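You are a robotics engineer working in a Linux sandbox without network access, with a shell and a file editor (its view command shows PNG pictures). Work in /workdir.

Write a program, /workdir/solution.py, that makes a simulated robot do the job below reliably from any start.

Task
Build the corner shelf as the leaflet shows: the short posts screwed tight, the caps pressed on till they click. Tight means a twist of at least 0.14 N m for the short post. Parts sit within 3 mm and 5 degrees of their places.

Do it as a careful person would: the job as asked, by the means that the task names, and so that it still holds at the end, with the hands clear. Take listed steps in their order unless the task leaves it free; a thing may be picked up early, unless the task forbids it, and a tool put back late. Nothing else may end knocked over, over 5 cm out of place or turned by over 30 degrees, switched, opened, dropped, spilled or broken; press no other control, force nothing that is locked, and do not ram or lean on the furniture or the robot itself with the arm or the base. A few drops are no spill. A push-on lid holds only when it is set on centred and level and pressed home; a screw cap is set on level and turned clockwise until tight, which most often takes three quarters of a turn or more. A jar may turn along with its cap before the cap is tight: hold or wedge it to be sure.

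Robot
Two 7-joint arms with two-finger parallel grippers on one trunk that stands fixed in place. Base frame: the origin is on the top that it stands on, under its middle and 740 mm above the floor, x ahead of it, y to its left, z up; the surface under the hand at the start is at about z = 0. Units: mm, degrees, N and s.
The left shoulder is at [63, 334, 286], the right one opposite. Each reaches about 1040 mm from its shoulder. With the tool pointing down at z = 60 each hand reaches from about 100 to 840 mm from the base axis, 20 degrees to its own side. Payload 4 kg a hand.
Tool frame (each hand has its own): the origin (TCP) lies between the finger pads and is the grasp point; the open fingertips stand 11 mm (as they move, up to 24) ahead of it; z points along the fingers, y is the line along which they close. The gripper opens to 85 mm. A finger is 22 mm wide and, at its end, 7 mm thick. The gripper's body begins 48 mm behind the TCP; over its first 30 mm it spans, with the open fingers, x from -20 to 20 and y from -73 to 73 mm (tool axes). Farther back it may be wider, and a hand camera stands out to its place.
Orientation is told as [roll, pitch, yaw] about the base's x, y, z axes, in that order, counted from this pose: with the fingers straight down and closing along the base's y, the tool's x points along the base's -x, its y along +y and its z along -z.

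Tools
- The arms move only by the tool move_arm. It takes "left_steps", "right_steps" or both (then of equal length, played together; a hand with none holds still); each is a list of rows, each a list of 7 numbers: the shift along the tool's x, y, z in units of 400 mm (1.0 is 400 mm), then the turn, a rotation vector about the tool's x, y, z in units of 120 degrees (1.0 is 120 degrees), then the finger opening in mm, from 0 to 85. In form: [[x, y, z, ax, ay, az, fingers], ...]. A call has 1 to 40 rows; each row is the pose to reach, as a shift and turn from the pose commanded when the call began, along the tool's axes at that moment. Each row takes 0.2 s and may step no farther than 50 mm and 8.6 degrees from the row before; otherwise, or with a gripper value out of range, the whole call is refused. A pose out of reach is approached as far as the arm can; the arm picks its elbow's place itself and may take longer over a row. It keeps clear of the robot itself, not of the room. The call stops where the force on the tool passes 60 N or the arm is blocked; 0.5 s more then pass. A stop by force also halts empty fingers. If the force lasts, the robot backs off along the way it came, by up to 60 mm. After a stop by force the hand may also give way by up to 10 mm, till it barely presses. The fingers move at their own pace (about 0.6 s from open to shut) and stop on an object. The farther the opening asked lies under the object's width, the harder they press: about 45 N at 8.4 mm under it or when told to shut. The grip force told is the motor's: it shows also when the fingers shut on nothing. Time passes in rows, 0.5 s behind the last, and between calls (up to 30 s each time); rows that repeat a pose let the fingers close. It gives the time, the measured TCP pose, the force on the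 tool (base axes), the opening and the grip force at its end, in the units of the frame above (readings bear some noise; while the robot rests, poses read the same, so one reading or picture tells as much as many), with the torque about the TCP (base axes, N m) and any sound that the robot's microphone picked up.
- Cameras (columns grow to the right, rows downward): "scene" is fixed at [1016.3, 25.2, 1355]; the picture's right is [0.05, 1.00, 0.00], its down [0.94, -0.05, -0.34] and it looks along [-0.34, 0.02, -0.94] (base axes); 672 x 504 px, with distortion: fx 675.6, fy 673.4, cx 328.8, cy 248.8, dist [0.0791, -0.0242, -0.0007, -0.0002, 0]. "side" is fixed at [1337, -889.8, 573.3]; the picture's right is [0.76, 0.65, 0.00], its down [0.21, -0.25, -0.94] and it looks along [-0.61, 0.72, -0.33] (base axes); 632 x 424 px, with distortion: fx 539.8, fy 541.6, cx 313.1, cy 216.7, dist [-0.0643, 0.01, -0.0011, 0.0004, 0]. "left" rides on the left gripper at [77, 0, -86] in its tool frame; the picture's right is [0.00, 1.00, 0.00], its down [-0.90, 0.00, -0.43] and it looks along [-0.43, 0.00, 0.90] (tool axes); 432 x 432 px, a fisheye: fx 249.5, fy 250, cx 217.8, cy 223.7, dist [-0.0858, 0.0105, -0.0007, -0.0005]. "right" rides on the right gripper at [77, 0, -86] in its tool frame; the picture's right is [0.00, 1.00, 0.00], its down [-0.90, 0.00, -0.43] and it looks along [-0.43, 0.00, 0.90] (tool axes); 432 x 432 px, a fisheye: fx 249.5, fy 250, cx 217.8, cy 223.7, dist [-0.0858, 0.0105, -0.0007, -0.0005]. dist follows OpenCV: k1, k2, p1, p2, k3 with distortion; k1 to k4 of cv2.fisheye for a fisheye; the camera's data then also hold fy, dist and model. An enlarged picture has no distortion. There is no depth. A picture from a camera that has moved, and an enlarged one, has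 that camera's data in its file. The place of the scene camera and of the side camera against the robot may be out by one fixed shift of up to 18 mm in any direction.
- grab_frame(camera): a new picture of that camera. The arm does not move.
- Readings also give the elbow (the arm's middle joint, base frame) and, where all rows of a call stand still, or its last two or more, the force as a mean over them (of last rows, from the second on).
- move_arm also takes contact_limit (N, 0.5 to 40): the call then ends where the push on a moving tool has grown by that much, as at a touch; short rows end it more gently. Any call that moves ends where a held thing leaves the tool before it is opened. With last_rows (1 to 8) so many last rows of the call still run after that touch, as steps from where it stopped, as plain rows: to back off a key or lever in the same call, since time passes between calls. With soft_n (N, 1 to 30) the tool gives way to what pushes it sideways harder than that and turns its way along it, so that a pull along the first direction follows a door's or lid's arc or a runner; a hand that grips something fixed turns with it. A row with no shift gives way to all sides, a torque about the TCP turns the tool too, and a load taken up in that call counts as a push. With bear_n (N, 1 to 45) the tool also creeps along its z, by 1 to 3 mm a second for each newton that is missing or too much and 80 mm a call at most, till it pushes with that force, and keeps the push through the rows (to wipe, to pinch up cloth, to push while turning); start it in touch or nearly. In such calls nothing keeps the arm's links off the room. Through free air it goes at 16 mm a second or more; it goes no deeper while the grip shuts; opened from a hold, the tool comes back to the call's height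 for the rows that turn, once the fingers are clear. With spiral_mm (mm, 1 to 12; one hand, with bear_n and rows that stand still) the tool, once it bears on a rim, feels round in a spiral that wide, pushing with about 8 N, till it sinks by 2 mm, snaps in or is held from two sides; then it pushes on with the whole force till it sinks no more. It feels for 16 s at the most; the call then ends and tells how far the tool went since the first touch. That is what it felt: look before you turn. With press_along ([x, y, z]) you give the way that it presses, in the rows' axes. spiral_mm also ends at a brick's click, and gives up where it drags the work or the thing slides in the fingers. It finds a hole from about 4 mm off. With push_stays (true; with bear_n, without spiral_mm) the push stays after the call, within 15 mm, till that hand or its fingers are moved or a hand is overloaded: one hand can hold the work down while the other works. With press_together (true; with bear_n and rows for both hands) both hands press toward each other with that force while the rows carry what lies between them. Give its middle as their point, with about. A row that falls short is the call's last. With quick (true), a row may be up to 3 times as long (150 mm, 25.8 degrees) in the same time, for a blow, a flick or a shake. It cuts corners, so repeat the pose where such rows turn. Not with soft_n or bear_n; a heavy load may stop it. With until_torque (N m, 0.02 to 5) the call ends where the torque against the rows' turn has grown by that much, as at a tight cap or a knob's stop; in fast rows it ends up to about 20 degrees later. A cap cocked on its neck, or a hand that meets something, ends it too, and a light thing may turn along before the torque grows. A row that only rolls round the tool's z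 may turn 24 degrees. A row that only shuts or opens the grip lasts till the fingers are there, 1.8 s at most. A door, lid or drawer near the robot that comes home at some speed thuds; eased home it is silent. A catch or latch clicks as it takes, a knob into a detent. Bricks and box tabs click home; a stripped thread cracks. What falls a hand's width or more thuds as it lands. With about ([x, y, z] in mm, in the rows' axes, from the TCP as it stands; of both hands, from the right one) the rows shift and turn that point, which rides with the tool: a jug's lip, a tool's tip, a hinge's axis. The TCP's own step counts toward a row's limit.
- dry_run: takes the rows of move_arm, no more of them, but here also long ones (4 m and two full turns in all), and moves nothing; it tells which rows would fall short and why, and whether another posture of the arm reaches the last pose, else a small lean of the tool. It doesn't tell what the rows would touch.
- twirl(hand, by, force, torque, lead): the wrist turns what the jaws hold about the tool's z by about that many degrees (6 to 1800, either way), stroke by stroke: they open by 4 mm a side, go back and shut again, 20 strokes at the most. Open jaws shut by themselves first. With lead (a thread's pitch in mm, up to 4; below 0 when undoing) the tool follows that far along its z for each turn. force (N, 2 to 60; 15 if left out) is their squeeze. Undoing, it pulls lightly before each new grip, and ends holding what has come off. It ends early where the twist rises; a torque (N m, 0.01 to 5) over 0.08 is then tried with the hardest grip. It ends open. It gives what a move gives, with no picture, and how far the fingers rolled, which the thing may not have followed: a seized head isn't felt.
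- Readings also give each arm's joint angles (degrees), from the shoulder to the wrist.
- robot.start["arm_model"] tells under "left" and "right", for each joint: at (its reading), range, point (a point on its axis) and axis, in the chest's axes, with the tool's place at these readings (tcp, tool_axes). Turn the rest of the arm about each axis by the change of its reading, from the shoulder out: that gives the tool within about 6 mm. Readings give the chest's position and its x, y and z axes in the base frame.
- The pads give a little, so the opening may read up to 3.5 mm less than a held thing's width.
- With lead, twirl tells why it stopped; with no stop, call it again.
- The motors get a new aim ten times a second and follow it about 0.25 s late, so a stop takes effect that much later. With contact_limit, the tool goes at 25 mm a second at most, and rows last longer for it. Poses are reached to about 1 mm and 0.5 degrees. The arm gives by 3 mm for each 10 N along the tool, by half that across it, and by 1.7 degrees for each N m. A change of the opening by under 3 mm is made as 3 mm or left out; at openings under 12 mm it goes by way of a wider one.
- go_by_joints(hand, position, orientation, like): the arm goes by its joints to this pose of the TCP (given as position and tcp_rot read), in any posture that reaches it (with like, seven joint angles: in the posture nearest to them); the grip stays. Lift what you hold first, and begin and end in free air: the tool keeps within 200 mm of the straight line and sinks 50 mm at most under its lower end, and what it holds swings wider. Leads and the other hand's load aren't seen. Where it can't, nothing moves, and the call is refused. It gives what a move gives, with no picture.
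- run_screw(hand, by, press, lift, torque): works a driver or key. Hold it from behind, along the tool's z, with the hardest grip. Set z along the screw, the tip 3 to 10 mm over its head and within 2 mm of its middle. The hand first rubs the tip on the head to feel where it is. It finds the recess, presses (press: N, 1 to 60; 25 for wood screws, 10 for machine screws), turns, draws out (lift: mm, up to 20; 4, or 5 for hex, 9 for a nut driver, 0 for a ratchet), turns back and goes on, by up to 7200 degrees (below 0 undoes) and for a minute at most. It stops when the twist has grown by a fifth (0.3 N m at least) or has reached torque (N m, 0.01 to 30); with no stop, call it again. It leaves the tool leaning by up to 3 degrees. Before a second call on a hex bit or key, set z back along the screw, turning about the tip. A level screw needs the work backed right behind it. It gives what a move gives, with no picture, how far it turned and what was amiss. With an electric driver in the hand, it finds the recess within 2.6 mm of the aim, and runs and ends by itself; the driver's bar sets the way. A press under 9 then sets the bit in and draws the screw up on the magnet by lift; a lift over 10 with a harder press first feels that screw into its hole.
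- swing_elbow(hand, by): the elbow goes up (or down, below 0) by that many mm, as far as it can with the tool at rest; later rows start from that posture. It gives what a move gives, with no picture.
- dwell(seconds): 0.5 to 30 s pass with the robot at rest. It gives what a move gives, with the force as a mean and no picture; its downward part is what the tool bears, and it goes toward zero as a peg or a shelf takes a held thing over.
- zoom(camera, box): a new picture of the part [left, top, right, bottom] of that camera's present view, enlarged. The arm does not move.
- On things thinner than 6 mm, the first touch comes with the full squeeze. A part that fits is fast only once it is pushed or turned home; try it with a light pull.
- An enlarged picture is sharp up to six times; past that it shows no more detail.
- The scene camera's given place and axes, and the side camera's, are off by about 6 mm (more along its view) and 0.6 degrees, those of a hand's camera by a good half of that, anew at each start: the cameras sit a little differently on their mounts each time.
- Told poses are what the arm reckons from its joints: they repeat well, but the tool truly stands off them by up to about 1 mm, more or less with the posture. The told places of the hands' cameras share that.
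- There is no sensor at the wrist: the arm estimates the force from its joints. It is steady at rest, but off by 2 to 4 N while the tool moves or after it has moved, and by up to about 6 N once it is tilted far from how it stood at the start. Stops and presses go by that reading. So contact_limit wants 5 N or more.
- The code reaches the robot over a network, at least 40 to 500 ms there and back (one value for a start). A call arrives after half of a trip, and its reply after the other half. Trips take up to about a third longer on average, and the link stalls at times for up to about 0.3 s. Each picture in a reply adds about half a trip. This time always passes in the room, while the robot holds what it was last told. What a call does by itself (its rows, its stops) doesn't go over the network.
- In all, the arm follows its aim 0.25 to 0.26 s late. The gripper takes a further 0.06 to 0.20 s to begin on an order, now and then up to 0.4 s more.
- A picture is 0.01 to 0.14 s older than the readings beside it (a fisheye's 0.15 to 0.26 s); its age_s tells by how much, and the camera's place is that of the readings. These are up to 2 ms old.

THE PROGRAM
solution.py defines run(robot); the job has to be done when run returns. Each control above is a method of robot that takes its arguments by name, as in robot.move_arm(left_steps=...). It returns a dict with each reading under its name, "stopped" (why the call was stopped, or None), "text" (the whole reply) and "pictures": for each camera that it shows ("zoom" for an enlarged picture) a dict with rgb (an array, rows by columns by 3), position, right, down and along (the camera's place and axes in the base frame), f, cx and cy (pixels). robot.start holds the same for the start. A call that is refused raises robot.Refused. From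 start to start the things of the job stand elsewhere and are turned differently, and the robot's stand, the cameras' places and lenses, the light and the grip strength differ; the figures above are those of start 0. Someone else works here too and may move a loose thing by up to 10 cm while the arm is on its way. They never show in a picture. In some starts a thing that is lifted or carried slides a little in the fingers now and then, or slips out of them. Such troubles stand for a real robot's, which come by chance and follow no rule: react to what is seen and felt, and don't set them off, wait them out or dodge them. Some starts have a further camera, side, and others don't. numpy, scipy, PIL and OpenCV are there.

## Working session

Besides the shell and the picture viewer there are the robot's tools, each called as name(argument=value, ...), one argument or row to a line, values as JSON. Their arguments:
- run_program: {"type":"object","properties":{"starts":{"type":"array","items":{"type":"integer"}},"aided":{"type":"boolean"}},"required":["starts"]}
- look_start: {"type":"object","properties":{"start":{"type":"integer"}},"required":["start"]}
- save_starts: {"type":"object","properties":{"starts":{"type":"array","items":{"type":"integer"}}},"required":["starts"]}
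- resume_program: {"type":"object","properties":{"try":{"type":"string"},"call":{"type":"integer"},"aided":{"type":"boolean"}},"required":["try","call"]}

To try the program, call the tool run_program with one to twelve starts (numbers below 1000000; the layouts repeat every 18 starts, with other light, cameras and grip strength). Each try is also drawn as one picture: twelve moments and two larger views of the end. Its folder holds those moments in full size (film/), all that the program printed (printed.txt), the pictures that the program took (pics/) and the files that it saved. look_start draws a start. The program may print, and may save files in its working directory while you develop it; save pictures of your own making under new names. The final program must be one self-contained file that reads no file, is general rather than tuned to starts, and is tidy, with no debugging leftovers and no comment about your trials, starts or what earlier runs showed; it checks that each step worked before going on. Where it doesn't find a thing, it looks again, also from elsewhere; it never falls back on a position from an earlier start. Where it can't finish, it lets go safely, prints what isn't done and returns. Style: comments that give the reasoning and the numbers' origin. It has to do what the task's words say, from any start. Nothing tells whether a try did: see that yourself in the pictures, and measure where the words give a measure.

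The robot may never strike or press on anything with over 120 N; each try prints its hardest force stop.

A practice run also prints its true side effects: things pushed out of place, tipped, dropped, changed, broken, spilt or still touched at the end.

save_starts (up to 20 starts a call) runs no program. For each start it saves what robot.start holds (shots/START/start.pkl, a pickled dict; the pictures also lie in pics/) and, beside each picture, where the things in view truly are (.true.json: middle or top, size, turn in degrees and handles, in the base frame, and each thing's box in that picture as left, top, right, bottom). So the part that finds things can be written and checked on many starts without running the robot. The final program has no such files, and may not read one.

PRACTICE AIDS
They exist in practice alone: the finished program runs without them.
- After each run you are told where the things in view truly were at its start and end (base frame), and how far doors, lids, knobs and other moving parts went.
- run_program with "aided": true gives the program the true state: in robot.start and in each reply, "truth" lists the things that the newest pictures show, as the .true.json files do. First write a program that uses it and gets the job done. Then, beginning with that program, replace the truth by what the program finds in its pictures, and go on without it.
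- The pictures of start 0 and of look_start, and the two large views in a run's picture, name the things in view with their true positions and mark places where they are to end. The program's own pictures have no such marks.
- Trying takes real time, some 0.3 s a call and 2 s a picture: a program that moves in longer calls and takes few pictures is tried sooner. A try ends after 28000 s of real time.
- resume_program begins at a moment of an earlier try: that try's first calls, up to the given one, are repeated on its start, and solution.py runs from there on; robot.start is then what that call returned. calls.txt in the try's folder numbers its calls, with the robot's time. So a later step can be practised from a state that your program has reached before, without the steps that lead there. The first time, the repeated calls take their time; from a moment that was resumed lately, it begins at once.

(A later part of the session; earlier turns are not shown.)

```bash
cd /workdir; ls; ls runs | tail -30; wc -l dev/*.py solution.py
```

```text
build.sh
dev
lg.sh
mont.py
pics
res.sh
runs
shots
solution.py
start0
tr.py
027_start209
027_start210
027_start211
028_start204
029_start203
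030_start209
031_start300
031_start301
031_start302
031_start303
031_start304
031_start305
031_start306
031_start307
031_start308
031_start309
031_start310
031_start311
032_start400
032_start401
032_start402
032_start403
032_start404
032_start405
032_start406
032_start407
032_start408
032_start409
032_start410
032_start411
   327 dev/b_motion.py
   181 dev/c_shapes.py
    30 dev/cap_util.py
    66 dev/d2_spot.py
   254 dev/d_vision.py
    51 dev/dims.py
   284 dev/e_room.py
   166 dev/f_eyes.py
   430 dev/g_job.py
   305 dev/h_build.py
    16 dev/kin_test.py
    85 dev/meas.py
    24 dev/off.py
    19 dev/off2.py
    16 dev/offs.py
     7 dev/showshots.py
    19 dev/t_col.py
    29 dev/t_grip.py
    15 dev/t_rec.py
    11 dev/t_show.py
    22 dev/t_spot.py
    28 dev/x0.py
    30 dev/x1.py
     7 dev/x10.py
    18 dev/x11.py
    28 dev/x2.py
    24 dev/x3.py
    16 dev/x4.py
    28 dev/x5.py
    13 dev/x6.py
    19 dev/x7.py
     8 dev/x8.py
    10 dev/x9.py
   159 dev/z_debug.py
  2013 solution.py
  4758 total
```

```bash
cd /workdir; cat dev/h_build.py
```

```text
# ---------------------------------------------------------------------------------------------
# The leaflet's steps.
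# ---------------------------------------------------------------------------------------------

def apart(a, b):
    """How far two poses of a tier differ at its seats."""
    return float(np.linalg.norm(a(SEATS) - b(SEATS), axis=1).max())


class Place:
    """Where a part belongs: on a seat of a tier, or (a tier) over three posts."""

    def __init__(self, kind, on, seat=None):
        self.kind, self.on, self.seat = kind, on, seat
        self.part, self.fast = None, False

    @property
    def done(self):
        return self.part and (self.fast or self.kind not in (SHORT, CAP))

    @property
    def pose(self):
        if self.seat is not None:
            return self.on.part.pose @ Pose(self.seat)
        # The tier goes where its holes best match the tips of the posts.
        tips = np.array([post.part.pose(Z * post.kind.height) for post in self.on])
        have, want = ((points - points.mean(axis=0)) @ (1, 1j, 0) for points in (SEATS, tips))
        R = turn(Z * np.angle(np.vdot(have, want), deg=True))
        shoulder = self.on[0].pose.p[2] + self.on[0].kind.body + 0.5
        return Pose((*(tips.mean(axis=0) - R @ SEATS.mean(axis=0))[:2], shoulder), R)

    def fill(self, part):
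        self.part, part.built = part, True


class Job(Bench):
    """The shelf's places in the leaflet's order, and how each is filled."""

    def __init__(self, robot):
        super().__init__(robot)
        tier = Place(BOTTOM, None)
        self.places = [tier]
        for kind in (SHORT, LONG, CAP):
            self.places += [Place(kind, tier, seat) for seat in SEATS]
            if kind is not CAP:
                tier = Place(HOLED, self.places[-3:])
                self.places.append(tier)

    @property
    def to_do(self):
        return [place for place in self.places if not place.done]

    def strike(self, place):
        if place.part:
            self.room.parts.remove(place.part)
        place.part, place.fast = None, False

    def review(self, hand):
        """Measures the top tier and what stands on it, and strikes from the record what is not in its place."""
        room = self.room
        top = [place for place in self.places if isinstance(place.kind, Tier) and place.part][-1]
        above = [place for place in self.places if place.on is top]
        tier, height = top.part, PLATE + above[0].kind.height
        posts = [part for part in room.parts
                 if part.built and part.kind in PEGS and part.middle[2] > tier.pose.p[2] - 60]
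        # If the tier looks amiss, the other hand's camera is asked as well.
        for hand in sorted(self.hands, key=lambda other: other is not hand):
            views = look(room, self.use(hand), tier.middle + Z * height / 3, 125, room.parts,
                         [tier.pose(lathe([(0, 40), (height, 18)], seat)) for seat in SEATS])
            bare = [view.without(posts) for view in views]
            pose = fit_tier(tier.kind, tier.pose, bare, (3, 3, 2, 1, 1, 2), 4)
            level = levelled(pose, tier.pose.p[2])
            if support(tier.kind, pose, bare) > 0.4 and apart(pose, level) < 3:
                break
        else:
            for place in [top] + above if top.kind is HOLED else []:
                self.strike(place)
            raise Mishap(f"the {top.kind.name} does not lie as it should")
        tier.pose = level
        for k, place in enumerate(above):
            pose = fit(place.kind, place.pose, views[k::3], (1, 1, 4, 2, 2, 1), (6, 4, 3, 2, 1.5, 1, 1))
            high = pose.p[2] - place.pose.p[2]
            if support(place.kind, pose, views[k::3]) < 0.2 or high > PROUD[place.kind] + 3:
                self.strike(place)
                continue
            if not place.part:
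                place.fill(Part(place.kind, pose))
                room.parts.append(place.part)
            place.part.pose, place.fast = pose, place.fast and high < 3

    def set_on(self, place):
        """Sets a round part on its peg, and lets it go there."""
        kind = place.kind
        plan = self.fetch(kind, place.pose + Z * PROUD[kind])
        hand, peg = plan.hand, Part(PEGS[kind], place.pose)
        # From this height the camera sees the peg past the part, in the arm's posture for setting it on.
        travel(self.room, hand, plan.place + Z * (peg.kind.height + 36))
        views = snap(hand, *frames(peg))
        self.look_in_hand(hand)
        views = [view.without([Part(kind, hand.pose @ hand.carried)]) for view in views]
        seen = fit(peg.kind, peg.pose, views, (2, 2, 0.05, 0.1, 0.1, 0.1), (4, 3, 2, 1.5, 1, 1))
        seat = Pose((seen if support(peg.kind, seen, views) > 0.4 else peg.pose).p)
        tool = plan.aimed(seat)
        tool = tool + Z * self.sound_out(hand, place, tool)
        hand.settle(tool + Z * (peg.kind.height + 4))
        hand.sounds = ""
        hand.feel(Z * -(peg.kind.height + 7))

        def stuck():
            return "snap" not in hand.sounds and hand.pose.p[2] - tool.p[2] > (PROUD[kind] + peg.kind.straight) / 2

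        for width in (4, 7):
            if stuck():
                hand.bear(8, spiral_mm=width)
        # A part that has slid in the fingers only seems stuck. A short post is therefore never lifted again:
        # its thread takes hold at once and would bring the tier along.
        if stuck() and kind is not SHORT:
            raise Mishap(f"a {kind.name} does not go onto its {peg.kind.name}")
        self.let_go(hand)
        place.fill(plan.part)
        place.part.pose = seat + Z * PROUD[kind]
        place.fast = kind is CAP and "snap" in hand.sounds

    def sound_out(self, hand, place, tool):
        """Touches the tier beside the peg with the held part, and tells how much higher than reckoned the tool then is.
        On and in the peg differ by as little as 4 mm, which pictures alone cannot tell."""
        inward, clear = bearing(place.on.part.middle - place.pose.p), PEGS[place.kind].height + 8
        gripper = tool(gripper_skin(round(hand.width)))
        aside = max((heading(inward + way) * 25 for way in (0, -20, 20, -40, 40)),
                    key=lambda shift: self.room.gap(gripper + shift, [hand.held], 12))
        hand.move(tool + aside + Z * (clear + 12), step=15)
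        if not hand.feel(Z * -(clear + 12 + 15)):
            raise Mishap(f"a {place.kind.name} does not meet the tier")
        high = hand.pose.p[2] - tool.p[2]
        hand.withdraw(Z * clear)
        return high

    def from_above(self, part, hold):
        """The hand and the tool pose for working along the axis of a part that stands in its place."""
        options = []
        for hand, (_, tool) in itertools.product(self.hands, spun(Pose(part.pose.p), hold)):
            roll = abs(wrap(bearing(tool.R[:, 0]) - bearing(hand.aim.R[:, 0])))
            options.append((0.5 * (hand is not self.busy) + roll / 400, (hand, tool)))
        found = cheapest(options, lambda option: (crowding(self.room, option[0], part, option[1])[0], option))[1]
        if found is None:
            raise Mishap(f"there is no room to get at a {part.kind.name}")
        return found

    def tighten(self, place):
        """Four turns bring a post home. The twist asked is well over the 0.14 N m, as it is only estimated;
        the pads slip at about 0.4 N m, which the thread bears."""
        hand, tool = self.from_above(place.part, holds(SHORT, 0)[-1][1])
        self.approach(hand, place.part, tool, SHORT.width + 14)
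        # A rise may be no more than the tier catching in its jig, so it has to come twice in a row.
        place.fast = any(hand.twirl(1800, 0.2) and hand.twirl(45, 0.22) for _ in range(5))
        hand.grip(SHORT.width + 16)
        hand.withdraw(Z * 65)

    def press_home(self, place):
        """Presses on a cap's flat top with the shut fingers, no harder than it takes to click."""
        hand, tool = self.from_above(place.part, Pose(Z * (CAP.height + fingertip(0)), DOWN))
        self.use(hand).grip(0)
        travel(self.room, hand, tool + Z * 25)
        hand.settle(tool + Z * 6)
        hand.sounds = ""
        if hand.feel(Z * -17):
            for force in (12, 20, 28, 36, 45):
                if "snap" not in hand.sounds:
                    hand.bear(force)
            # If even the hardest press is silent, the cap has clicked before; the review tells if it is down.
            place.fast = True
        hand.withdraw(Z * 45)

    def square_up(self):
        """Screwing moves the bottom tier within the play of its jig. This slides it back to the middle if it is off
        by more than the cameras' error of a good millimetre, and tells whether it did."""
        room, base = self.room, self.room.base
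        plan = apart(base.pose, room.jig) > 1.3 and plan_tier(room, self.hands, base, room.jig)[1]
        if not plan:
            return False
        self.approach(plan.hand, base, plan.pick, plan.pick_opening)
        plan.hand.grip(0)
        plan.hand.settle(levelled(room.jig, 0) @ levelled(base.pose, 0).inv() @ plan.hand.pose)
        plan.hand.grip(plan.pick_opening)
        plan.hand.withdraw(Z * HOVER)
        base.pose = room.jig
        return True

    def take_tier(self, tier, goal):
        room = self.room
        room.parts.remove(tier)
        tier = self.inspect_tier(tier.middle, tier.pose.p[2] + vec(0, -20))
        if tier is None:
            raise Mishap("a holed tier is no longer where it was")
        plan = plan_tier(room, self.hands, tier, goal)[1]
        if plan is None:
            raise Mishap("there is no room to grip a holed tier")
        self.take(plan)
        return plan

    def lay_tier(self, place):
        room = self.room
        if not room.loose(HOLED):
            raise Mishap("no holed tier is to be seen")
        tier = min(room.loose(HOLED), key=lambda tier: plan_tier(room, self.hands, tier, place.pose)[0])
        self.review(self.nearest(tier.middle))
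        for _ in range(2):
            if self.to_do[0] is place and place.on[0].kind is SHORT and self.square_up():
                self.review(self.nearest(tier.middle))
        if self.to_do[0] is not place:
            raise Mishap("a post is not in its place")
        plan = self.take_tier(tier, place.pose)
        hand, clear = plan.hand, place.on[0].kind.height - place.on[0].kind.body
        for _ in range(3):
            travel(room, hand, plan.aimed(place.pose) + Z * (clear + 25))
            self.look_in_hand(hand)
            hand.settle(plan.aimed(place.pose) + Z * (clear + 5))
            hand.feel(Z * -(clear + 9))
            # A tier that catches on a spigot tips in the fingers, with too little force to be felt.
            # Once it is less than its own thickness too high, all three are through their holes.
            self.look_in_hand(hand)
            if apart(hand.pose @ hand.carried, place.pose) < PLATE - 1:
                break
            hand.withdraw(Z * (clear + 25))
        else:
            raise Mishap("a holed tier does not go over the spigots")
        self.let_go(hand)
        place.fill(plan.part)
        place.part.pose = place.pose

    def work_on(self, place):
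        if place.kind is HOLED:
            self.lay_tier(place)
        elif not place.part:
            self.set_on(place)
        if not place.done:
            (self.tighten if place.kind is SHORT else self.press_home)(place)
        self.review(self.busy)
        if not place.done:
            raise Mishap(f"a {place.kind.name} is not home")

    def free_hands(self):
        """Puts back what is still held, and takes both hands out of the work."""
        for hand in sorted(self.hands, key=lambda hand: hand is not self.busy):
            hand.rest()
            if hand.held and hand.width > hand.held.kind.width / 2:
                self.room.snags.append(hand.plan.place)
                hand.withdraw(Z * 30)
                self.set_down(hand.plan.undone())
            hand.plan = None
            if hand.pose.p[2] < 380:
                hand.grip(max(hand.width, 8) + 4 * (hand.reading("grasp_force") > 5))
                hand.withdraw(hand.pose.axis * -HOVER)
                hand.move(hand.drawn_in(Pose((*hand.aim.p[:2], 380), hand.aim.R)))
            self.park(hand)

    def take_stock(self, forget):
        """Looks at everything anew. With `forget`, no loose part is taken to be where it was last seen."""
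        if self.room is None:
            self.set_up()
            self.places[0].fill(self.room.base)
            self.survey_tiers()
        else:
            self.survey_tiers()
            self.clear_shelf()
            self.review(self.busy)
        if forget:
            self.room.parts = [part for part in self.room.parts if part.built or part.kind is HOLED]
        if self.to_do:
            self.survey(self.to_do[0].kind)

    def clear_shelf(self):
        """A tier that has come down on the shelf is in its place, or else goes back onto its rests."""
        room, place = self.room, next((place for place in self.to_do if place.kind is HOLED), None)
        for tier in room.loose(HOLED):
            if room.base.kind.distance(room.base.pose.inv()(tier.pose(HOLED.skin)) * (1, 1, 0)).min() > 2:
                continue
            if place is self.to_do[0] and apart(tier.pose, place.pose) < 4:
                place.fill(tier)
                tier.pose = place.pose
                continue
            rests = [room.jig @ Pose((0, y, REST_TOP)) for y in (-255, 255)]
            free = max(rests, key=lambda rest: room.gap(rest(HOLED.skin), [tier] + room.fixtures, 60))
            self.set_down(self.take_tier(tier, free))


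def run(robot):
    job, setbacks = Job(robot), []
    # Each mishap leads to a fresh look at everything. Six at the same stage of the work end the attempt.
    while job.to_do and setbacks.count(len(job.to_do)) < 6:
        try:
            if setbacks:
                job.free_hands()
            job.take_stock(forget=setbacks.count(len(job.to_do)) == 3)
            while job.to_do:
                job.work_on(job.to_do[0])
        except Exception as error:      # a refused call or a fit that breaks down must not leave a part in mid-air
            trouble = error
            setbacks.append(len(job.to_do))
    with contextlib.suppress(Mishap, robot.Refused):
        job.free_hands()
    if job.to_do:
        print(f"Not done: {', '.join(place.kind.name for place in job.to_do)}. Last trouble: {trouble}")
```

```bash
cd /workdir; cat dev/g_job.py
```

```text
# ---------------------------------------------------------------------------------------------
# Finding the kit and handling its parts.
# ---------------------------------------------------------------------------------------------

KIT = {SHORT: 3, LONG: 3, CAP: 3, HOLED: 2}


def mat_shades(base, views):
    """How the board's mat looks in these pictures: the coolest third of what shows of the board."""
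    grid = np.stack(np.meshgrid(*(np.arange(a + 10, b - 10, 5) for a, b in BOARD.T), [BOARD_TOP]), -1)
    colours = np.vstack([view.sample(view.project(base(grid[:, :, 0]))).reshape(-1, 4) for view in views])
    found = shades(colours[colours[:, 3] > 0.999])
    return np.median(found[found[:, 1] <= np.percentile(found[:, 1], 33)], axis=0)


def sight_bottom(view, centre, half):
    """The bottom tier's pose from one picture, if it lies level within `half` of `centre`."""
    rough = spot(view, HOLED, centre, half, 3, 1)[0][1]
    return fit_tier(BOTTOM, rough, [view], (20, 20, 0.1, 0.1, 0.1, 5), 8)


def overlap(a, b):
    """Whether the core of round part a lies in b, so that not both can be real."""
    core = a.kind.middle + (a.kind.skin - a.kind.middle) * (0.5, 0.5, 0.8)
    return b.kind.distance(b.pose.inv()(a.pose(core))).min() < -1.5 or norm(a.middle - b.middle) < 15


def level_way(a, b):
    """How far apart two parts lie, seen from above."""
    return norm((a.middle - b.middle)[:2])


def centred(kind, carried):
    """A round part's pose in the tool frame, once the pads have brought its axis between them."""
    R = swing(carried.axis, carried.axis * (1, 0, 1)) @ carried.R
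    return Pose(carried(kind.middle) * (1, 0, 1), R) @ Pose(-kind.middle)


class Bench:
    """Both hands and the cameras, and the record of the room that they keep up."""

    def __init__(self, robot):
        self.robot, self.room = robot, None
        self.hands = [Hand(robot, name) for name in ("right", "left")]
        pictures = robot.start["pictures"]
        for hand in self.hands:
            hand.camera = Camera(pictures[hand.name], hand.pose.inv() @ camera_pose(pictures[hand.name]))
        self.scene = Camera(pictures["scene"], camera_pose(pictures["scene"]))
        self.busy = self.hands[0]

    def park(self, hand):
        if norm(hand.aim.p - hand.home.p) > 5:
            travel(self.room, hand, hand.home)

    def use(self, hand):
        """Only one arm is over the work at a time."""
        for other in self.hands:
            if other is not hand:
                self.park(other)
        self.busy = hand
        return hand

    def nearest(self, point):
        return self.use(self.hands[int(point[1] > 0)])

    def overview(self, points):
        picture = self.robot.zoom(camera="scene", box=self.scene.box(Pose(), points))["pictures"]["zoom"]
        return View(picture, self.scene, Pose())

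    def first_looks(self):
        """Pictures of the top in front of the robot: the scene camera's, and if need be each hand's."""
        area = corners((250, -280, 0), (700, 280, 0))
        yield self.overview(area)
        for hand in self.hands:
            travel(None, self.use(hand), camera_at(hand, vec(450, 0, 430), 90 * hand.side))
            yield snap(hand, area)[0]

    def set_up(self):
        """Finds the bottom tier, which lies in front of the robot between the other two,
        and calibrates all three cameras on it."""
        for hand in self.hands:
            hand.move(hand.aim + Z * max(390 - hand.aim.p[2], 0))
            hand.jump(hand.home)
        for view in self.first_looks():
            rough = sight_bottom(view, vec(470, 0, -TABLE_TOP), 150)
            bases = list(itertools.takewhile(bool, (self.calibrate(hand, rough) for hand in self.hands)))
            if len(bases) == 2:
                break
        else:
            raise Mishap("the bottom tier is not to be seen")
        base = bases[0].towards(bases[1], 0.5)
        self.scene.mat = mat_shades(base, [self.overview(base(corners((*BOARD[0], 0), (*BOARD[1], 0))))])
        view = self.overview(base(corners((-40, -40, 0), (210, 210, 0))))
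        # The scene camera's told place may be out by 18 mm: that shift is taken out first, then the small rest.
        seen = sight_bottom(view, base(BOTTOM.middle * (1, 1, 0)), 60)
        self.scene.told = self.scene.told + (base.p - seen.p)
        fit(BOTTOM, base, [view], np.full(6, 0.01), camera=self.scene)
        self.room = Room(Part(BOTTOM, base))

    def calibrate(self, hand, rough):
        """Six pictures from all round tell the tier's place apart from the camera's mounting error. The tier's height
        is known from the top that it stands on, which fixes the scale. Gives its pose, or None if it is not there."""
        middle, views = rough(vec(75, 75, 0)), []
        frame = rough(np.vstack([ring(195, 0, 8, span=90), corners((-20, -20, 0), (0, 190, 30))]))
        for side, lean, offset in ((-90, 0, (-60, -70, 270)), (-90, 0, (90, -30, 240)), (0, 0, (70, -60, 270)),
                                   (90, 0, (90, 40, 240)), (90, 0, (-60, 70, 270)),
                                   (70 * hand.side, 25, (70, 170 * hand.side, 220))):
            travel(None, self.use(hand), hand.drawn_in(camera_at(hand, middle + offset, side, lean)))
            views += snap(hand, frame)
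        self.park(hand)
        hand.camera.error = np.zeros(6)
        pose = sight_bottom(views[1], vec(*middle[:2], -TABLE_TOP), 60)
        pose = fit_tier(BOTTOM, pose, views, (20, 20, 0.3, 0.2, 0.2, 5), 7, (10, 8, 6, 4, 3, 2, 1.5, 1, 1), hand.camera)
        hand.camera.mat = mat_shades(pose, views)
        # It shows studs where the other two show holes.
        return pose if support(BOTTOM, pose, views) > max(0.45, support(HOLED, pose, views)) else None

    def missing(self, kind):
        return max(KIT[kind] - sum(part.kind is kind for part in self.room.parts), 0)

    def tiles(self):
        """The board and the table round it, in four enlarged pictures of the scene camera."""
        for hand in self.hands:
            self.park(hand)
        middles = self.room.jig([(165, y, BOARD_TOP) for y in (-305, -55, 195, 445)])
        return [(middle, self.overview(middle + corners((-260, -190, 0), (260, 190, 0)))) for middle in middles]

    def survey_tiers(self):
        """Finds the loose tiers anew. One that the scene camera misses may have come down on the shelf."""
        room, tiles = self.room, self.tiles()
        before, built = room.loose(HOLED), [part for part in room.parts if part.built]
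        room.parts = [part for part in room.parts if part not in before]
        hints = []
        for middle, view in tiles:
            found = spot(view.without(built), HOLED, middle + vec(-60, 0, 25), 150, 4, 2)
            hints += [(score, Part(HOLED, fit(HOLED, pose, [view], (10, 10, 3, 1, 1, 5)))) for score, pose in found]
        hints.sort(key=lambda hint: -hint[0])

        def fresh(part):
            return self.missing(HOLED) and all(level_way(part, other) > 80 for other in room.loose(HOLED))

        for score, part in hints:
            if score > 0.6 and fresh(part):
                room.parts.append(part)
        if self.missing(HOLED):
            top = max(part.pose(part.kind.skin)[:, 2].max() for part in built)
            self.inspect_tier(vec(*room.base.middle[:2], top), top - vec(0, 25, 50, 80))
        for _, part in hints[:5]:
            if fresh(part):
                self.inspect_tier(part.middle, room.board + vec(0, 25, 50, 80))

    def inspect_tier(self, centre, heights):
        room = self.room
        views = look(room, self.nearest(centre), centre, 145, room.parts, [dome(centre, 145)])
        merit, part = tier_reading(room, views, centre, heights)
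        if merit > 0.45:
            room.parts.append(part)
            return part
        return None

    def hints(self):
        """Where the scene camera makes out loose round parts: (score, part), the clearest first."""
        room, found = self.room, []
        for middle, view in self.tiles():
            view = view.without([part for part in room.parts if part.built or part.kind is HOLED])
            for kind, x in itertools.product(PEGS, (-125, 125)):
                found += [(score, Part(kind, pose))
                          for score, pose in spot(view, kind, middle + X * x, 126, 2, 8, rivals=False)]
        return sorted((hint for hint in found if not room.printed(hint[1])), key=lambda hint: -hint[0])

    def survey(self, wanted):
        """Brings the record of loose round parts up to date.
        The scene camera tells where to look, the close-ups what is there."""
        room, hints, looked = self.room, self.hints(), []
        likely = [hint for score, hint in hints if score > 0.45]

        def follow(point, half=45.0):
            if all(norm(point - place) > 0.6 * half for place in looked):
                looked.append(point)
                with contextlib.suppress(OutOfSight):
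                    self.inspect(point, half)

        def vacant(hint):
            return not any(overlap(hint, part) for part in room.parts)

        doubtful = [part for kind in PEGS for part in room.loose(kind)
                    if not any(hint.kind is kind and level_way(hint, part) < 12 for hint in likely)]
        # Upright long posts are in the hands' way, so they count as there until they have been looked for.
        tall = [Part(LONG, room.jig @ Pose(pin)) for pin in LONG_PINS if self.missing(LONG)]
        upright = [hint for hint in likely if hint.kind is LONG and hint.tilt < 10]
        for hint in tall + upright[:len(room.loose(LONG)) + self.missing(LONG)]:
            if vacant(hint):
                room.parts.append(hint)
                doubtful.insert(0, hint)
        for part in doubtful:
            if part in room.parts:
                follow(room.floor(part.middle))
        for hint in likely:
            if self.missing(hint.kind) and vacant(hint):
                follow(vec(*hint.middle[:2], room.board))
        # What is still missing may have fallen onto a tier, or lie where the scene camera cannot make it out.
        tiers = [part for part in room.parts if part.built and isinstance(part.kind, Tier)]
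        further = [(tier.middle, 75) for tier in [max(tiers, key=lambda tier: tier.middle[2])] + room.loose(HOLED)]
        faint = [hint for _, hint in hints if hint.kind is wanted and vacant(hint)]
        further += [(vec(*hint.middle[:2], room.board), 45) for hint in faint[:5]]
        grid = room.jig([(x, y, BOARD_TOP) for x in (-10, 115, 240) for y in range(-340, 560, 125)])
        further += [(point, 66) for point in sorted(grid, key=lambda point: norm(point - room.base.middle))]
        for point, half in further:
            if wanted in PEGS and self.missing(wanted):
                follow(point, half)

    def inspect(self, centre, half):
        """Renews what is known of the loose round parts whose middles lie within `half` of a place."""
        room = self.room

        def there(part):
            off = part.middle - centre
            return part.kind in PEGS and not part.built and np.abs(off[:2]).max() < half and -25 < off[2] < HIGHEST

        before = [part for part in room.parts if there(part)]
        frame = np.vstack([dome(centre, half + 40)] + [frames(part)[0] for part in before])
        views = look(room, self.nearest(centre), centre, half + 40, before, [frame])
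        unseen = [part for part in before if min(view.shows(part) for view in views) < 0.6]
        room.parts = [part for part in room.parts if part not in before]
        covers = [part for part in room.parts if part.middle[2] > centre[2] + 8 and (part.built or part.kind is HOLED)]
        views = [view.without(covers) for view in views]
        found = [entry for kind in PEGS for entry in readings(room, kind, views, centre, half + 6, before)]
        for merit, part in sorted(found, key=lambda entry: -entry[0]):
            # Edges in the arm's shadow are faint, so less will do for a part that lies as it was last seen.
            # One too many has to be plain to see; then another must have gone from its recorded place.
            known = any(old.kind is part.kind and norm(old.middle - part.middle) < 5
                        and angle(old.pose.axis, part.pose.axis) < 10 for old in before)
            least = FAINTEST if known else 0.42 if self.missing(part.kind) else 0.62
            if merit > least and not any(overlap(part, other) for other in room.parts):
                room.rest(part, views[0].pose.p / 2 + views[1].pose.p / 2)
                room.parts.append(part)
        # What was not in full view cannot be ruled out.
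        room.parts += [part for part in unseen if not any(overlap(part, other) for other in room.parts)]
        return [part for part in room.parts if there(part)]

    def confirm(self, hand, part, tool):
        """A last look from close by, since the part may have been moved while the arm was on its way."""
        kind, room = part.kind, self.room
        covers = [other for other in room.parts if other.middle[2] > part.middle[2] + 10
                  and (other.kind is HOLED and not other.built or other.built and kind is BOTTOM)]
        views = [view.without(covers) for view in snap(hand, *frames(part))]
        if kind in PEGS:
            poses = [fit(kind, part.pose, views, (2, 2, 2, 1, 1, 1), (*wide, 2, 1.5, 1, 1)) for wide in ((), (5, 4, 3))]
        else:
            poses = [part.pose, fit_tier(kind, part.pose, views, (2, 2, 0.3, 0.2, 0.2, 1), 3)]
        merits = [support(kind, pose, views) for pose in poses]
        if max(merits) < 0.17:
            room.snags.append(tool)
            raise Mishap(f"a {kind.name} is no longer where it was")
        seen = Part(kind, poses[int(merits[1] > merits[0] + 0.05)])
        if kind in PEGS:
            # One picture does not tell the depth, so only a level shift across the line of sight counts.
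            ray, shift = unit(part.middle - views[0].pose.p), seen.middle - part.middle
            seen.pose = part.pose + (shift - ray * (shift @ ray)) * (1, 1, 0)
        part.pose = seen.pose

    def approach(self, hand, part, tool, opening):
        """Brings the open jaws round a part."""
        hold = part.pose.inv() @ tool
        self.use(hand).grip(opening)
        travel(self.room, hand, tool + tool.axis * -HOVER)
        self.confirm(hand, part, tool)
        tool = part.pose @ hold
        hand.settle(tool + tool.axis * -22)
        hand.move(hand.aim + tool.axis * 22, step=5, contact_limit=10)
        if norm(hand.pose.p - tool.p) > 3:
            self.room.snags.append(tool)
            raise Mishap(f"the fingers met something on their way to a {part.kind.name}")

    def make_room(self, part):
        """Frees a hemmed-in part: it is slid into the open, or else a neighbour is taken away."""
        room, skin = self.room, part.pose(part.kind.skin)
        plan = plan_drag(room, self.hands, part) if part.kind is CAP or part.tilt > 45 else None
        if plan:
            return self.drag(part, *plan)
        for other in [other for kind in PEGS for other in room.loose(kind) if other is not part]:
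            plan = other.kind.distance(other.pose.inv()(skin)).min() < 40 and self.choose(other)[0]
            if plan:
                self.take(plan)
                return self.set_down(plan)
        raise Mishap(f"there is no room to grip a {part.kind.name}")

    def drag(self, part, hand, tool, shift):
        """Slides a part along under the fingertips, whose rubber grips better than the board."""
        self.use(hand).grip(STRADDLE)
        travel(self.room, hand, tool + Z * HOVER)
        self.confirm(hand, part, tool)
        hand.settle(tool + Z * 8)
        if hand.feel(Z * -14):
            hand.bear(6, line(hand.aim, hand.aim + shift, 3))
            part.pose = part.pose + shift
        hand.withdraw(Z * HOVER)

    def take(self, plan):
        """Grips a part as planned and lifts it."""
        room, hand, part = self.room, plan.hand, plan.part
        self.approach(hand, part, plan.pick, plan.pick_opening)
        hand.grip(0)
        hand.plan, hand.carried = plan, hand.pose.inv() @ part.pose
        self.check_grip(hand)
        if part.kind in PEGS:
            hand.carried = centred(part.kind, hand.carried)
            cloud = np.vstack([part.pose(part.kind.skin), hand.pose(gripper_skin(round(hand.width)))])
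            shift = room.way_out(part, cloud)
            if shift is not None and shift.any():
                hand.move(hand.aim + shift, step=5, contact_limit=15)
        plan.pick = hand.aim
        if not hand.withdraw(Z * 40):
            raise Mishap(f"a {part.kind.name} did not come up")
        self.check_grip(hand)

    def check_grip(self, hand):
        """The opening reads up to 3.5 mm under the width of what is held."""
        if not -4 < hand.width - hand.held.kind.width < 2.5:
            raise Mishap(f"a {hand.held.kind.name} is not in the {hand.name} hand as it should be")

    def look_in_hand(self, hand):
        """Measures how the held part sits now: it can slide and turn between the pads, but no more.
        One camera tells its depth only to some 3 mm, so the pose in which it was gripped stands
        unless the picture clearly speaks against it."""
        kind, carried, doubt, steady = hand.held.kind, hand.carried, vec(4, 4, 4, 4, 4, 1), np.full(6, 0.3)
        if kind in PEGS:
            # Turned so that its own y is the tool's, which makes the doubts easy to state.
            carried, doubt = carried @ Pose(R=turn(Z * (bearing(carried.R[1]) - 90))), vec(4, 0.5, 4, 0.5, 4, 0.1)
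            # An upright part that slides does so along its axis.
            steady[2] = 3 if angle((hand.pose @ carried).axis, Z) < 10 else 0.3
        pads = Pose(Z * (fingertip(kind.width) - 8))
        near = [(0, 0, 0), (-7, 0, 0), (7, 0, 0), (0, 7, 0), (0, -5, 0), (0, 0, -8), (0, 0, 8)]
        far = itertools.product((-10, 0, 10), (0, 10), range(-36, 37, 12))
        for margin, slides, least in ((12, near, 0.42), (30, far, 0.55)):
            views = snap(hand, *frames(Part(kind, hand.pose @ carried), margin))
            self.check_grip(hand)
            if kind is LONG:
                # In the hand's shadow it takes on the colour of the wood below, so edges of any colour count.
                views[0].mat, least = None, least + 0.1
            tool = views[0].carrier
            starts = [tool @ pads.nudged(vec(x, 0, z, 0, lean, 0)) @ pads.inv() @ carried for x, z, lean in slides]
            poses = [fit(kind, tool @ carried, views, steady, (*reaches, 2, 1.5, 1, 1)) for reaches in ((), (6, 4, 3))]
            poses += [fit(kind, start, views, doubt, (5, 4, 3, 2, 1.5, 1, 1)) for start in starts]
            trusts = [0.22, 0.17] + [0] * len(starts)
            merits = [support(kind, pose, views) + trust for pose, trust in zip(poses, trusts)]
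            if max(merits) > least:
                hand.carried = tool.inv() @ poses[int(np.argmax(merits))]
                return
        raise Mishap(f"a {kind.name} is not to be seen in the {hand.name} hand")

    def let_go(self, hand):
        plan, hand.plan = hand.plan, None
        plan.part.pose = hand.pose @ hand.carried
        hand.grip(plan.place_opening)
        hand.withdraw(hand.aim.axis * -HOVER)

    def set_down(self, plan):
        """Sets the held part down, feeling for what it comes to rest on."""
        hand = plan.hand
        hand.plan = plan
        travel(self.room, hand, plan.place + Z * 30)
        clear = 8
        try:
            self.look_in_hand(hand)
        except Mishap:
            clear = 30
        hand.move(plan.aimed(plan.goal) + Z * clear, step=10)
        hand.feel(Z * -(clear + 4))
        self.let_go(hand)

    def awkwardness(self, part):
        """The handiest part is taken first, which may free the others; but before all one that lies on a tier."""
        room = self.room
        shift, cost = room.way_out(part), plan_transfer(room, self.hands, part, [(0, part.pose)])[0]
        on_tier = room.floor(part.middle)[2] > room.board
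        return cost + (10 if shift is None else norm(shift) / 10) + part.tilt / 30 - 20 * on_tier

    def fetch(self, kind, goal):
        """Gets a round part of this kind into a hand, held so that it can go to its goal, and gives the plan."""
        room = self.room
        if not room.loose(kind):
            raise Mishap(f"no {kind.name} is to be seen")
        part = min(room.loose(kind), key=self.awkwardness)
        for _ in range(5):
            near = [found for found in self.inspect(room.floor(part.middle), 25) if found.kind is kind]
            if not near:
                raise Mishap(f"a {kind.name} is no longer where it was")
            part = min(near, key=lambda found: norm(found.middle - part.middle))
            plan, final = self.choose(part, goal)
            if plan is None:
                self.make_room(part)
                continue
            self.take(plan)
            if final:
                return plan
            self.set_down(plan)
        raise Mishap(f"a {kind.name} does not stay as it is set down")

    def choose(self, part, goal=None):
        """The next move for a part: to its goal if it can be turned upright on the way, else upright
        onto the board, else flat onto the board so that it can be stood up from there."""
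        room, kind = self.room, part.kind

        def upright():
            return [(0.1 * rank, placed(kind, spot + kind.middle)) for rank, spot in enumerate(room.free_places(part))]

        def flat():
            poses = [placed(kind, spot + Z * kind.radius, heading(way))
                     for spot in room.free_places(part) for way in range(90, 271, 45)]
            costs = [(gripping(room, self.hands, part, pose, (-45,)), pose) for pose in poses]
            return [(cost, pose) for cost, pose in costs if cost < np.inf and norm(pose.p - part.pose.p) > 15]

        best = np.inf, None, False
        for handicap, goals in ((0, lambda: [(0, goal)] if goal else []), (6, upright), (7, flat)):
            if best[0] > handicap + 1:
                cost, plan = plan_transfer(room, self.hands, part, goals())
                if cost + handicap < best[0]:
                    best = cost + handicap, plan, handicap == 0
        return best[1:]


def frames(part, margin=9.0):
    """What to enlarge in order to measure a part: a round one as a whole, a tier by its three corners."""
    if isinstance(part.kind, Tier):
        return [part.pose(lathe([(0, 29 + margin), (LIP_TOP, 29 + margin)], seat)) for seat in SEATS]
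    points = part.pose(part.kind.skin)
    return [np.vstack([points + step for step in margin * np.vstack([np.eye(3), -np.eye(3)])])]
```

```bash
cd /workdir; cat dev/b_motion.py
```

```text
"""Builds the corner shelf of the leaflet.

The order is the leaflet's: three short posts are screwed onto the studs of the bottom tier, which lies in
its jig; then come a holed tier, three long posts, the other holed tier, and three caps pressed till they click.

Parts are found by fitting their outlines to enlarged pictures. The scene camera tells where to look, and the
hand cameras, calibrated on the bottom tier at the outset, measure. Each grip is chosen for how the part lies
and what is next to it; a part that lies badly is first stood up, or slid into the open. Parts are set on by
feel, and every step is checked in pictures. After a mishap the hands are freed, everything is looked at anew,
and the work goes on from what is seen.

Units are mm, degrees, N and N m. Poses are in the base frame unless said otherwise.
"""
import contextlib
import copy
import functools
import itertools

import cv2
import numpy as np
from scipy.spatial.transform import Rotation


# ---------------------------------------------------------------------------------------------
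# Poses and the arms.
# ---------------------------------------------------------------------------------------------

X, Y, Z = np.eye(3)
DOWN = np.diag([-1.0, 1.0, -1.0])      # tool axes at roll = pitch = yaw = 0
WRIST, REACH = 310.0, 715.0            # from the arm's model: TCP to wrist centre, and shoulder to that at most


def vec(*numbers):
    return np.array(numbers, float)


def unit(v):
    return v / np.linalg.norm(v, axis=-1, keepdims=True)


def norm(v):
    return float(np.linalg.norm(v))


def turn(rotvec_degrees):
    """Rotation matrix of a rotation vector given in degrees."""
    return cv2.Rodrigues(np.radians(np.asarray(rotvec_degrees, float)))[0]


def rotvec(R):
    return Rotation.from_matrix(R).as_rotvec(degrees=True)


def angle(a, b):
    return float(np.degrees(np.arccos(np.clip(unit(a) @ unit(b), -1, 1))))


def swing(a, b):
    """The smallest rotation that takes direction a to direction b."""
    axis = np.cross(a, b)
    if norm(axis) < 1e-9:
        axis = np.cross(a, X if abs(a[0]) < 0.9 else Y)
    return turn(unit(axis) * angle(a, b))


def heading(degrees):
    return vec(np.cos(np.radians(degrees)), np.sin(np.radians(degrees)), 0)


def bearing(v):
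    return float(np.degrees(np.arctan2(v[1], v[0])))


def wrap(degrees):
    return (degrees + 180) % 360 - 180


def down(camera_side, lean=0.0):
    """Tool pointing down, its camera towards the given heading, leaning that way by `lean`."""
    return turn(Z * (camera_side + 180)) @ DOWN @ turn(-Y * lean)


class Pose:
    def __init__(self, p=(0, 0, 0), R=np.eye(3)):
        self.p, self.R = np.array(p, float), np.array(R, float)

    def __matmul__(self, other):
        return Pose(self.p + self.R @ other.p, self.R @ other.R)

    def __call__(self, points):
        return np.asarray(points, float) @ self.R.T + self.p

    def __add__(self, shift):
        return Pose(self.p + shift, self.R)

    def inv(self):
        return Pose(-self.R.T @ self.p, self.R.T)

    def nudged(self, d):
        """Shifted by d[:3] (mm) and turned by d[3:] (degrees), both in its own axes."""
        return self @ Pose(d[:3], turn(d[3:]))

    def towards(self, other, share):
        return Pose(self.p + share * (other.p - self.p),
                    self.R @ turn(share * rotvec(self.R.T @ other.R)))

    @property
    def axis(self):
        return self.R[:, 2]


def levelled(pose, height):
    return Pose((*pose.p[:2], height), turn(Z * bearing(pose.R[:, 0])))


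def eased(length):
    """Shares of a way that is `length` rows long, slow at both ends so that nothing held is jolted."""
    pace = np.ones(int(length) + 2 if length > 1 else 1)
    pace[[0, -1]] = 0.5
    return np.cumsum(pace) / pace.sum()


def line(a, b, step=40.0):
    """Rows from pose a to pose b; a row may step 50 mm and 8.6 degrees."""
    return [a.towards(b, share) for share in eased(max(norm(b.p - a.p) / step, norm(rotvec(a.R.T @ b.R)) / 8))]


def glide(a, b, long_way):
    """Rows from a to b with the tool kept pointing downwards, turning the short or the long way round."""
    leans = [rotvec(swing(-Z, pose.axis)) for pose in (a, b)]
    first, last = (bearing(turn(-lean) @ pose.R[:, 0]) for lean, pose in zip(leans, (a, b)))
    spin = wrap(last - first) - long_way * np.copysign(360, wrap(last - first))
    length = max(norm(b.p - a.p) / 40, (abs(spin) + norm(leans[1] - leans[0])) / 8)
    return [Pose(a.p + share * (b.p - a.p), turn(leans[0] + share * (leans[1] - leans[0])) @ down(first + share * spin))
            for share in eased(length)]


class Chain:
    """Kinematics of one arm, from the model that the robot tells."""

    def __init__(self, model, chest):
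        self.at = np.array(model["at"])
        self.low, self.high = np.array(model["range"]).T
        self.points = chest(model["point"])
        self.axes = unit(np.array(model["axis"]) @ chest.R.T)
        self.tool = chest @ Pose(model["tcp"], Rotation.from_matrix(np.array(model["tool_axes"]).T).as_matrix())

    def forward(self, q):
        T, points, axes = Pose(), [], []
        for point, axis, change in zip(self.points, self.axes, q - self.at):
            points.append(T(point))
            axes.append(T.R @ axis)
            R = turn(axis * change)
            T = T @ Pose(point - R @ point, R)
        return T @ self.tool, np.array(points), np.array(axes)

    def solve(self, goal, q, free=(0, 1, 3, 4, 5, 6)):
        """Damped Newton steps on the free joints; None if they do not converge."""
        q, free = np.array(q, float), list(free)
        for _ in range(40):
            tool, points, axes = self.forward(q)
            miss = np.r_[(goal.p - tool.p) / 300, cv2.Rodrigues(goal.R @ tool.R.T)[0].ravel()]
            if norm(miss) < 2e-3:
                return q
            J = np.hstack([np.cross(axes, tool.p - points) / 300, axes]).T[:, free]
            step = J.T @ np.linalg.solve(J @ J.T + 1e-3 * np.eye(6), miss)
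            q[free] += np.degrees(step * min(1, 0.6 / norm(step)))
        return None

    def margin(self, q):
        return float(np.minimum(q - self.low, self.high - q).min())

    def follows(self, poses, q):
        """Whether the joints stay in range along these poses without the elbow swinging out."""
        for pose in poses:
            q = self.solve(pose, q)
            if q is None or self.margin(q) < 2:
                return False
        return True

    def postures(self, goal):
        """Elbow-up postures for a tool pose, the most upright elbow first."""
        wrist = goal.p - WRIST * goal.axis - self.points[0]
        for swivel in (0, 25, -25, 50, -50):
            q = vec(bearing(wrist) * np.sign(self.axes[0][2]), 35, swivel, 80, 0, 65, 0)
            tool, _, axes = self.forward(q)
            twist = rotvec(goal.R @ (swing(tool.axis, goal.axis) @ tool.R).T)
            q[6] = twist @ goal.axis * np.sign(axes[6] @ tool.axis)
            q = self.solve(goal, q)
            if q is not None:
                yield wrap(q)


class Hand:
    """One arm. It remembers the commanded pose, because rows count from that."""

    def __init__(self, robot, name):
        self.robot, self.name, self.reply = robot, name, robot.start
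        self.side = 1 if name == "left" else -1
        chest = Pose(self.reply["chest position"], np.array(self.reply["chest axes"]).T)
        self.chain = Chain(self.reply["arm_model"][name], chest)
        self.aim, self.opening = self.pose, 85.0
        self.home = Pose((450, 450 * self.side, 390), down(0))     # out of the other arm's way and the scene camera's
        self.camera = None
        self.plan, self.carried = None, None       # what it is carrying where, and that part's pose in the tool frame
        self.sounds = ""

    def reading(self, what):
        return np.array(self.reply[f"{self.name}_{what}"], float)

    @property
    def pose(self):
        return Pose(self.reading("position"),
                    Rotation.from_euler("xyz", self.reading("tcp_rot"), degrees=True).as_matrix() @ DOWN)

    @property
    def width(self):
        return float(self.reading("grip_width"))

    @property
    def held(self):
        return self.plan and self.plan.part

    @property
    def joints(self):
        return self.reading("joint angles")

    def wrist(self, pose):
        """From the shoulder to the wrist's centre."""
        return pose.p - WRIST * pose.axis - self.chain.points[1]

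    def posture(self, pose):
        """Joint angles for a pose, clear of the limits, of a straight wrist and of the other arm."""
        wrist = self.wrist(pose)
        if norm(wrist) > REACH or wrist[1] * self.side < -500:
            return None
        return next((q for q in self.chain.postures(pose) if self.chain.margin(q) > 10 and q[5] > 15), None)

    def drawn_in(self, pose):
        """The pose, moved level towards the shoulder if it is out of reach."""
        wrist = self.wrist(pose)
        spare = np.sqrt(max(REACH ** 2 - wrist[2] ** 2, 0)) / norm(wrist[:2])
        return pose + vec(*wrist[:2], 0) * min(spare - 1, 0)

    def rows(self, poses):
        rows, last = [], np.zeros(3)
        for step in (self.aim.inv() @ pose for pose in poses):
            # Past half a turn the rotation vector has to grow on instead of flipping over.
            plain = rotvec(step.R)
            last = plain if norm(plain - last) < 180 else plain * (1 - 360 / max(norm(plain), 1e-6))
            rows.append([float(v) for v in (*(step.p / 400), *(last / 120), self.opening)])
        return rows

    def reaches(self, poses):
        """Asks the robot whether it can follow the poses. A dry run takes 40 rows, but longer ones."""
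        rows = self.rows(poses[::-(1 + len(poses) // 40)][::-1])
        with contextlib.suppress(self.robot.Refused):
            return "every row is in reach" in self.robot.dry_run(**{f"{self.name}_steps": rows})["text"]
        return False

    def play(self, poses, **options):
        """Runs rows through the poses; False if that ended early or elsewhere."""
        while poses:
            # A call takes 40 rows, and a row's rotation vector must stay short of half a turn.
            count = len(list(itertools.takewhile(lambda pose: norm(rotvec(self.aim.R.T @ pose.R)) < 170, poses[:40])))
            self.reply = self.robot.move_arm(**{f"{self.name}_steps": self.rows(poses[:count])}, **options)
            self.sounds += str(self.reply.get("heard", ""))
            self.aim, poses = poses[count - 1], poses[count:]
            # Poses are reached to about 1 mm. More means that the robot's own aim has moved: by a stop or a press.
            miss = self.aim.inv() @ self.pose
            if self.reply["stopped"] or norm(miss.p) > 3.5 or norm(rotvec(miss.R)) > 2.5:
                self.aim = self.pose
                return False
        return True

    def move(self, *goals, step=40.0, **options):
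        return self.play([pose for a, b in zip((self.aim, *goals), goals) for pose in line(a, b, step)], **options)

    def settle(self, goal):
        """Goes to a pose and makes up for the millimetre by which the arm falls short of its aim."""
        self.move(goal, step=10)
        for _ in range(2):
            miss = self.pose.inv() @ goal
            if norm(miss.p) > 0.4:
                self.move(self.aim @ miss)

    def feel(self, shift):
        """Creeps along until the tool meets something, and tells whether it did. Under 5 N the estimate is noise,
        and it may jump by more as the arm sets off, so a touch in the first 3 mm has to come again."""
        start = self.aim
        free = self.move(start + shift, step=1.5, contact_limit=5)
        if not free and norm(self.pose.p - start.p) < 3:
            free = self.move(start + shift, step=1.5, contact_limit=8)
        return not free

    def bear(self, force, poses=None, **options):
        """Presses straight down, however the tool leans: along the poses, or else on the spot for a second."""
        self.play(poses or [self.aim] * 5, bear_n=force, press_along=(-self.aim.R[2]).tolist(), **options)

    def withdraw(self, shift):
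        """Backs off; False if it was stopped. A press leaves the robot's aim up to 35 mm deeper than the tool,
        so this may take two goes."""
        goal = self.pose + shift
        if not self.move(goal, step=15) and not self.reply["stopped"]:
            self.move(goal, step=15)
        self.aim = self.pose
        return not self.reply["stopped"]

    def twirl(self, by, torque):
        """Screws on; True once the twist has risen to the torque. The studs have a pitch of 1.25 mm."""
        self.reply = self.robot.twirl(hand=self.name, by=by, force=20, torque=torque, lead=1.25)
        self.aim, self.opening = self.pose, min(self.width, 85.0)
        return "torque asked" in (self.reply["stopped"] or "")

    def grip(self, opening):
        self.opening = min(float(opening), 85.0)
        self.play([self.aim])

    def rest(self, seconds=0.5):
        self.reply = self.robot.dwell(seconds=seconds)

    def jump(self, goal):
        """Goes by the joints, which also brings the elbow back up."""
        rpy, posture = Rotation.from_matrix(goal.R @ DOWN).as_euler("xyz", degrees=True), self.posture(goal)
        like = {} if posture is None else {"like": posture.tolist()}
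        self.reply = self.robot.go_by_joints(hand=self.name, position=goal.p.tolist(), orientation=rpy.tolist(), **like)
        self.aim = self.pose if self.reply["stopped"] else goal
```

```bash
cd /workdir; ls runs/032_start402 runs/032_start402/film; ls runs/032_start402/pics | wc -l; wc -l runs/032_start402/calls.txt; head -30 runs/032_start402/calls.txt | cut -c1-200
```

```text
runs/032_start402:
calls.txt
film
film.png
pics
printed.txt
solution.py

runs/032_start402/film:
00_0s.png
01_42s.png
02_91s.png
03_137s.png
04_201s.png
05_296s.png
06_565s.png
07_864s.png
08_1075s.png
09_1254s.png
10_1549s.png
11_1820s.png
490
872 runs/032_start402/calls.txt
1 0.9 s move_arm
2 8.5 s go_by_joints
3 10.0 s move_arm
4 17.2 s go_by_joints
5 17.6 s zoom
6 19.0 s dry_run
7 22.9 s move_arm
8 24.3 s dwell
9 24.7 s zoom
10 25.4 s dry_run
11 27.7 s move_arm
12 29.1 s dwell
13 29.5 s zoom
14 30.1 s dry_run
15 34.0 s move_arm
16 35.4 s dwell
17 35.8 s zoom
18 36.4 s dry_run
19 40.3 s move_arm
20 41.7 s dwell
21 42.1 s zoom
22 42.7 s dry_run
23 45.0 s move_arm
24 46.4 s dwell
25 46.8 s zoom
26 47.4 s dry_run
27 53.7 s move_arm
28 55.1 s dwell
29 55.5 s zoom
30 56.1 s dry_run
```

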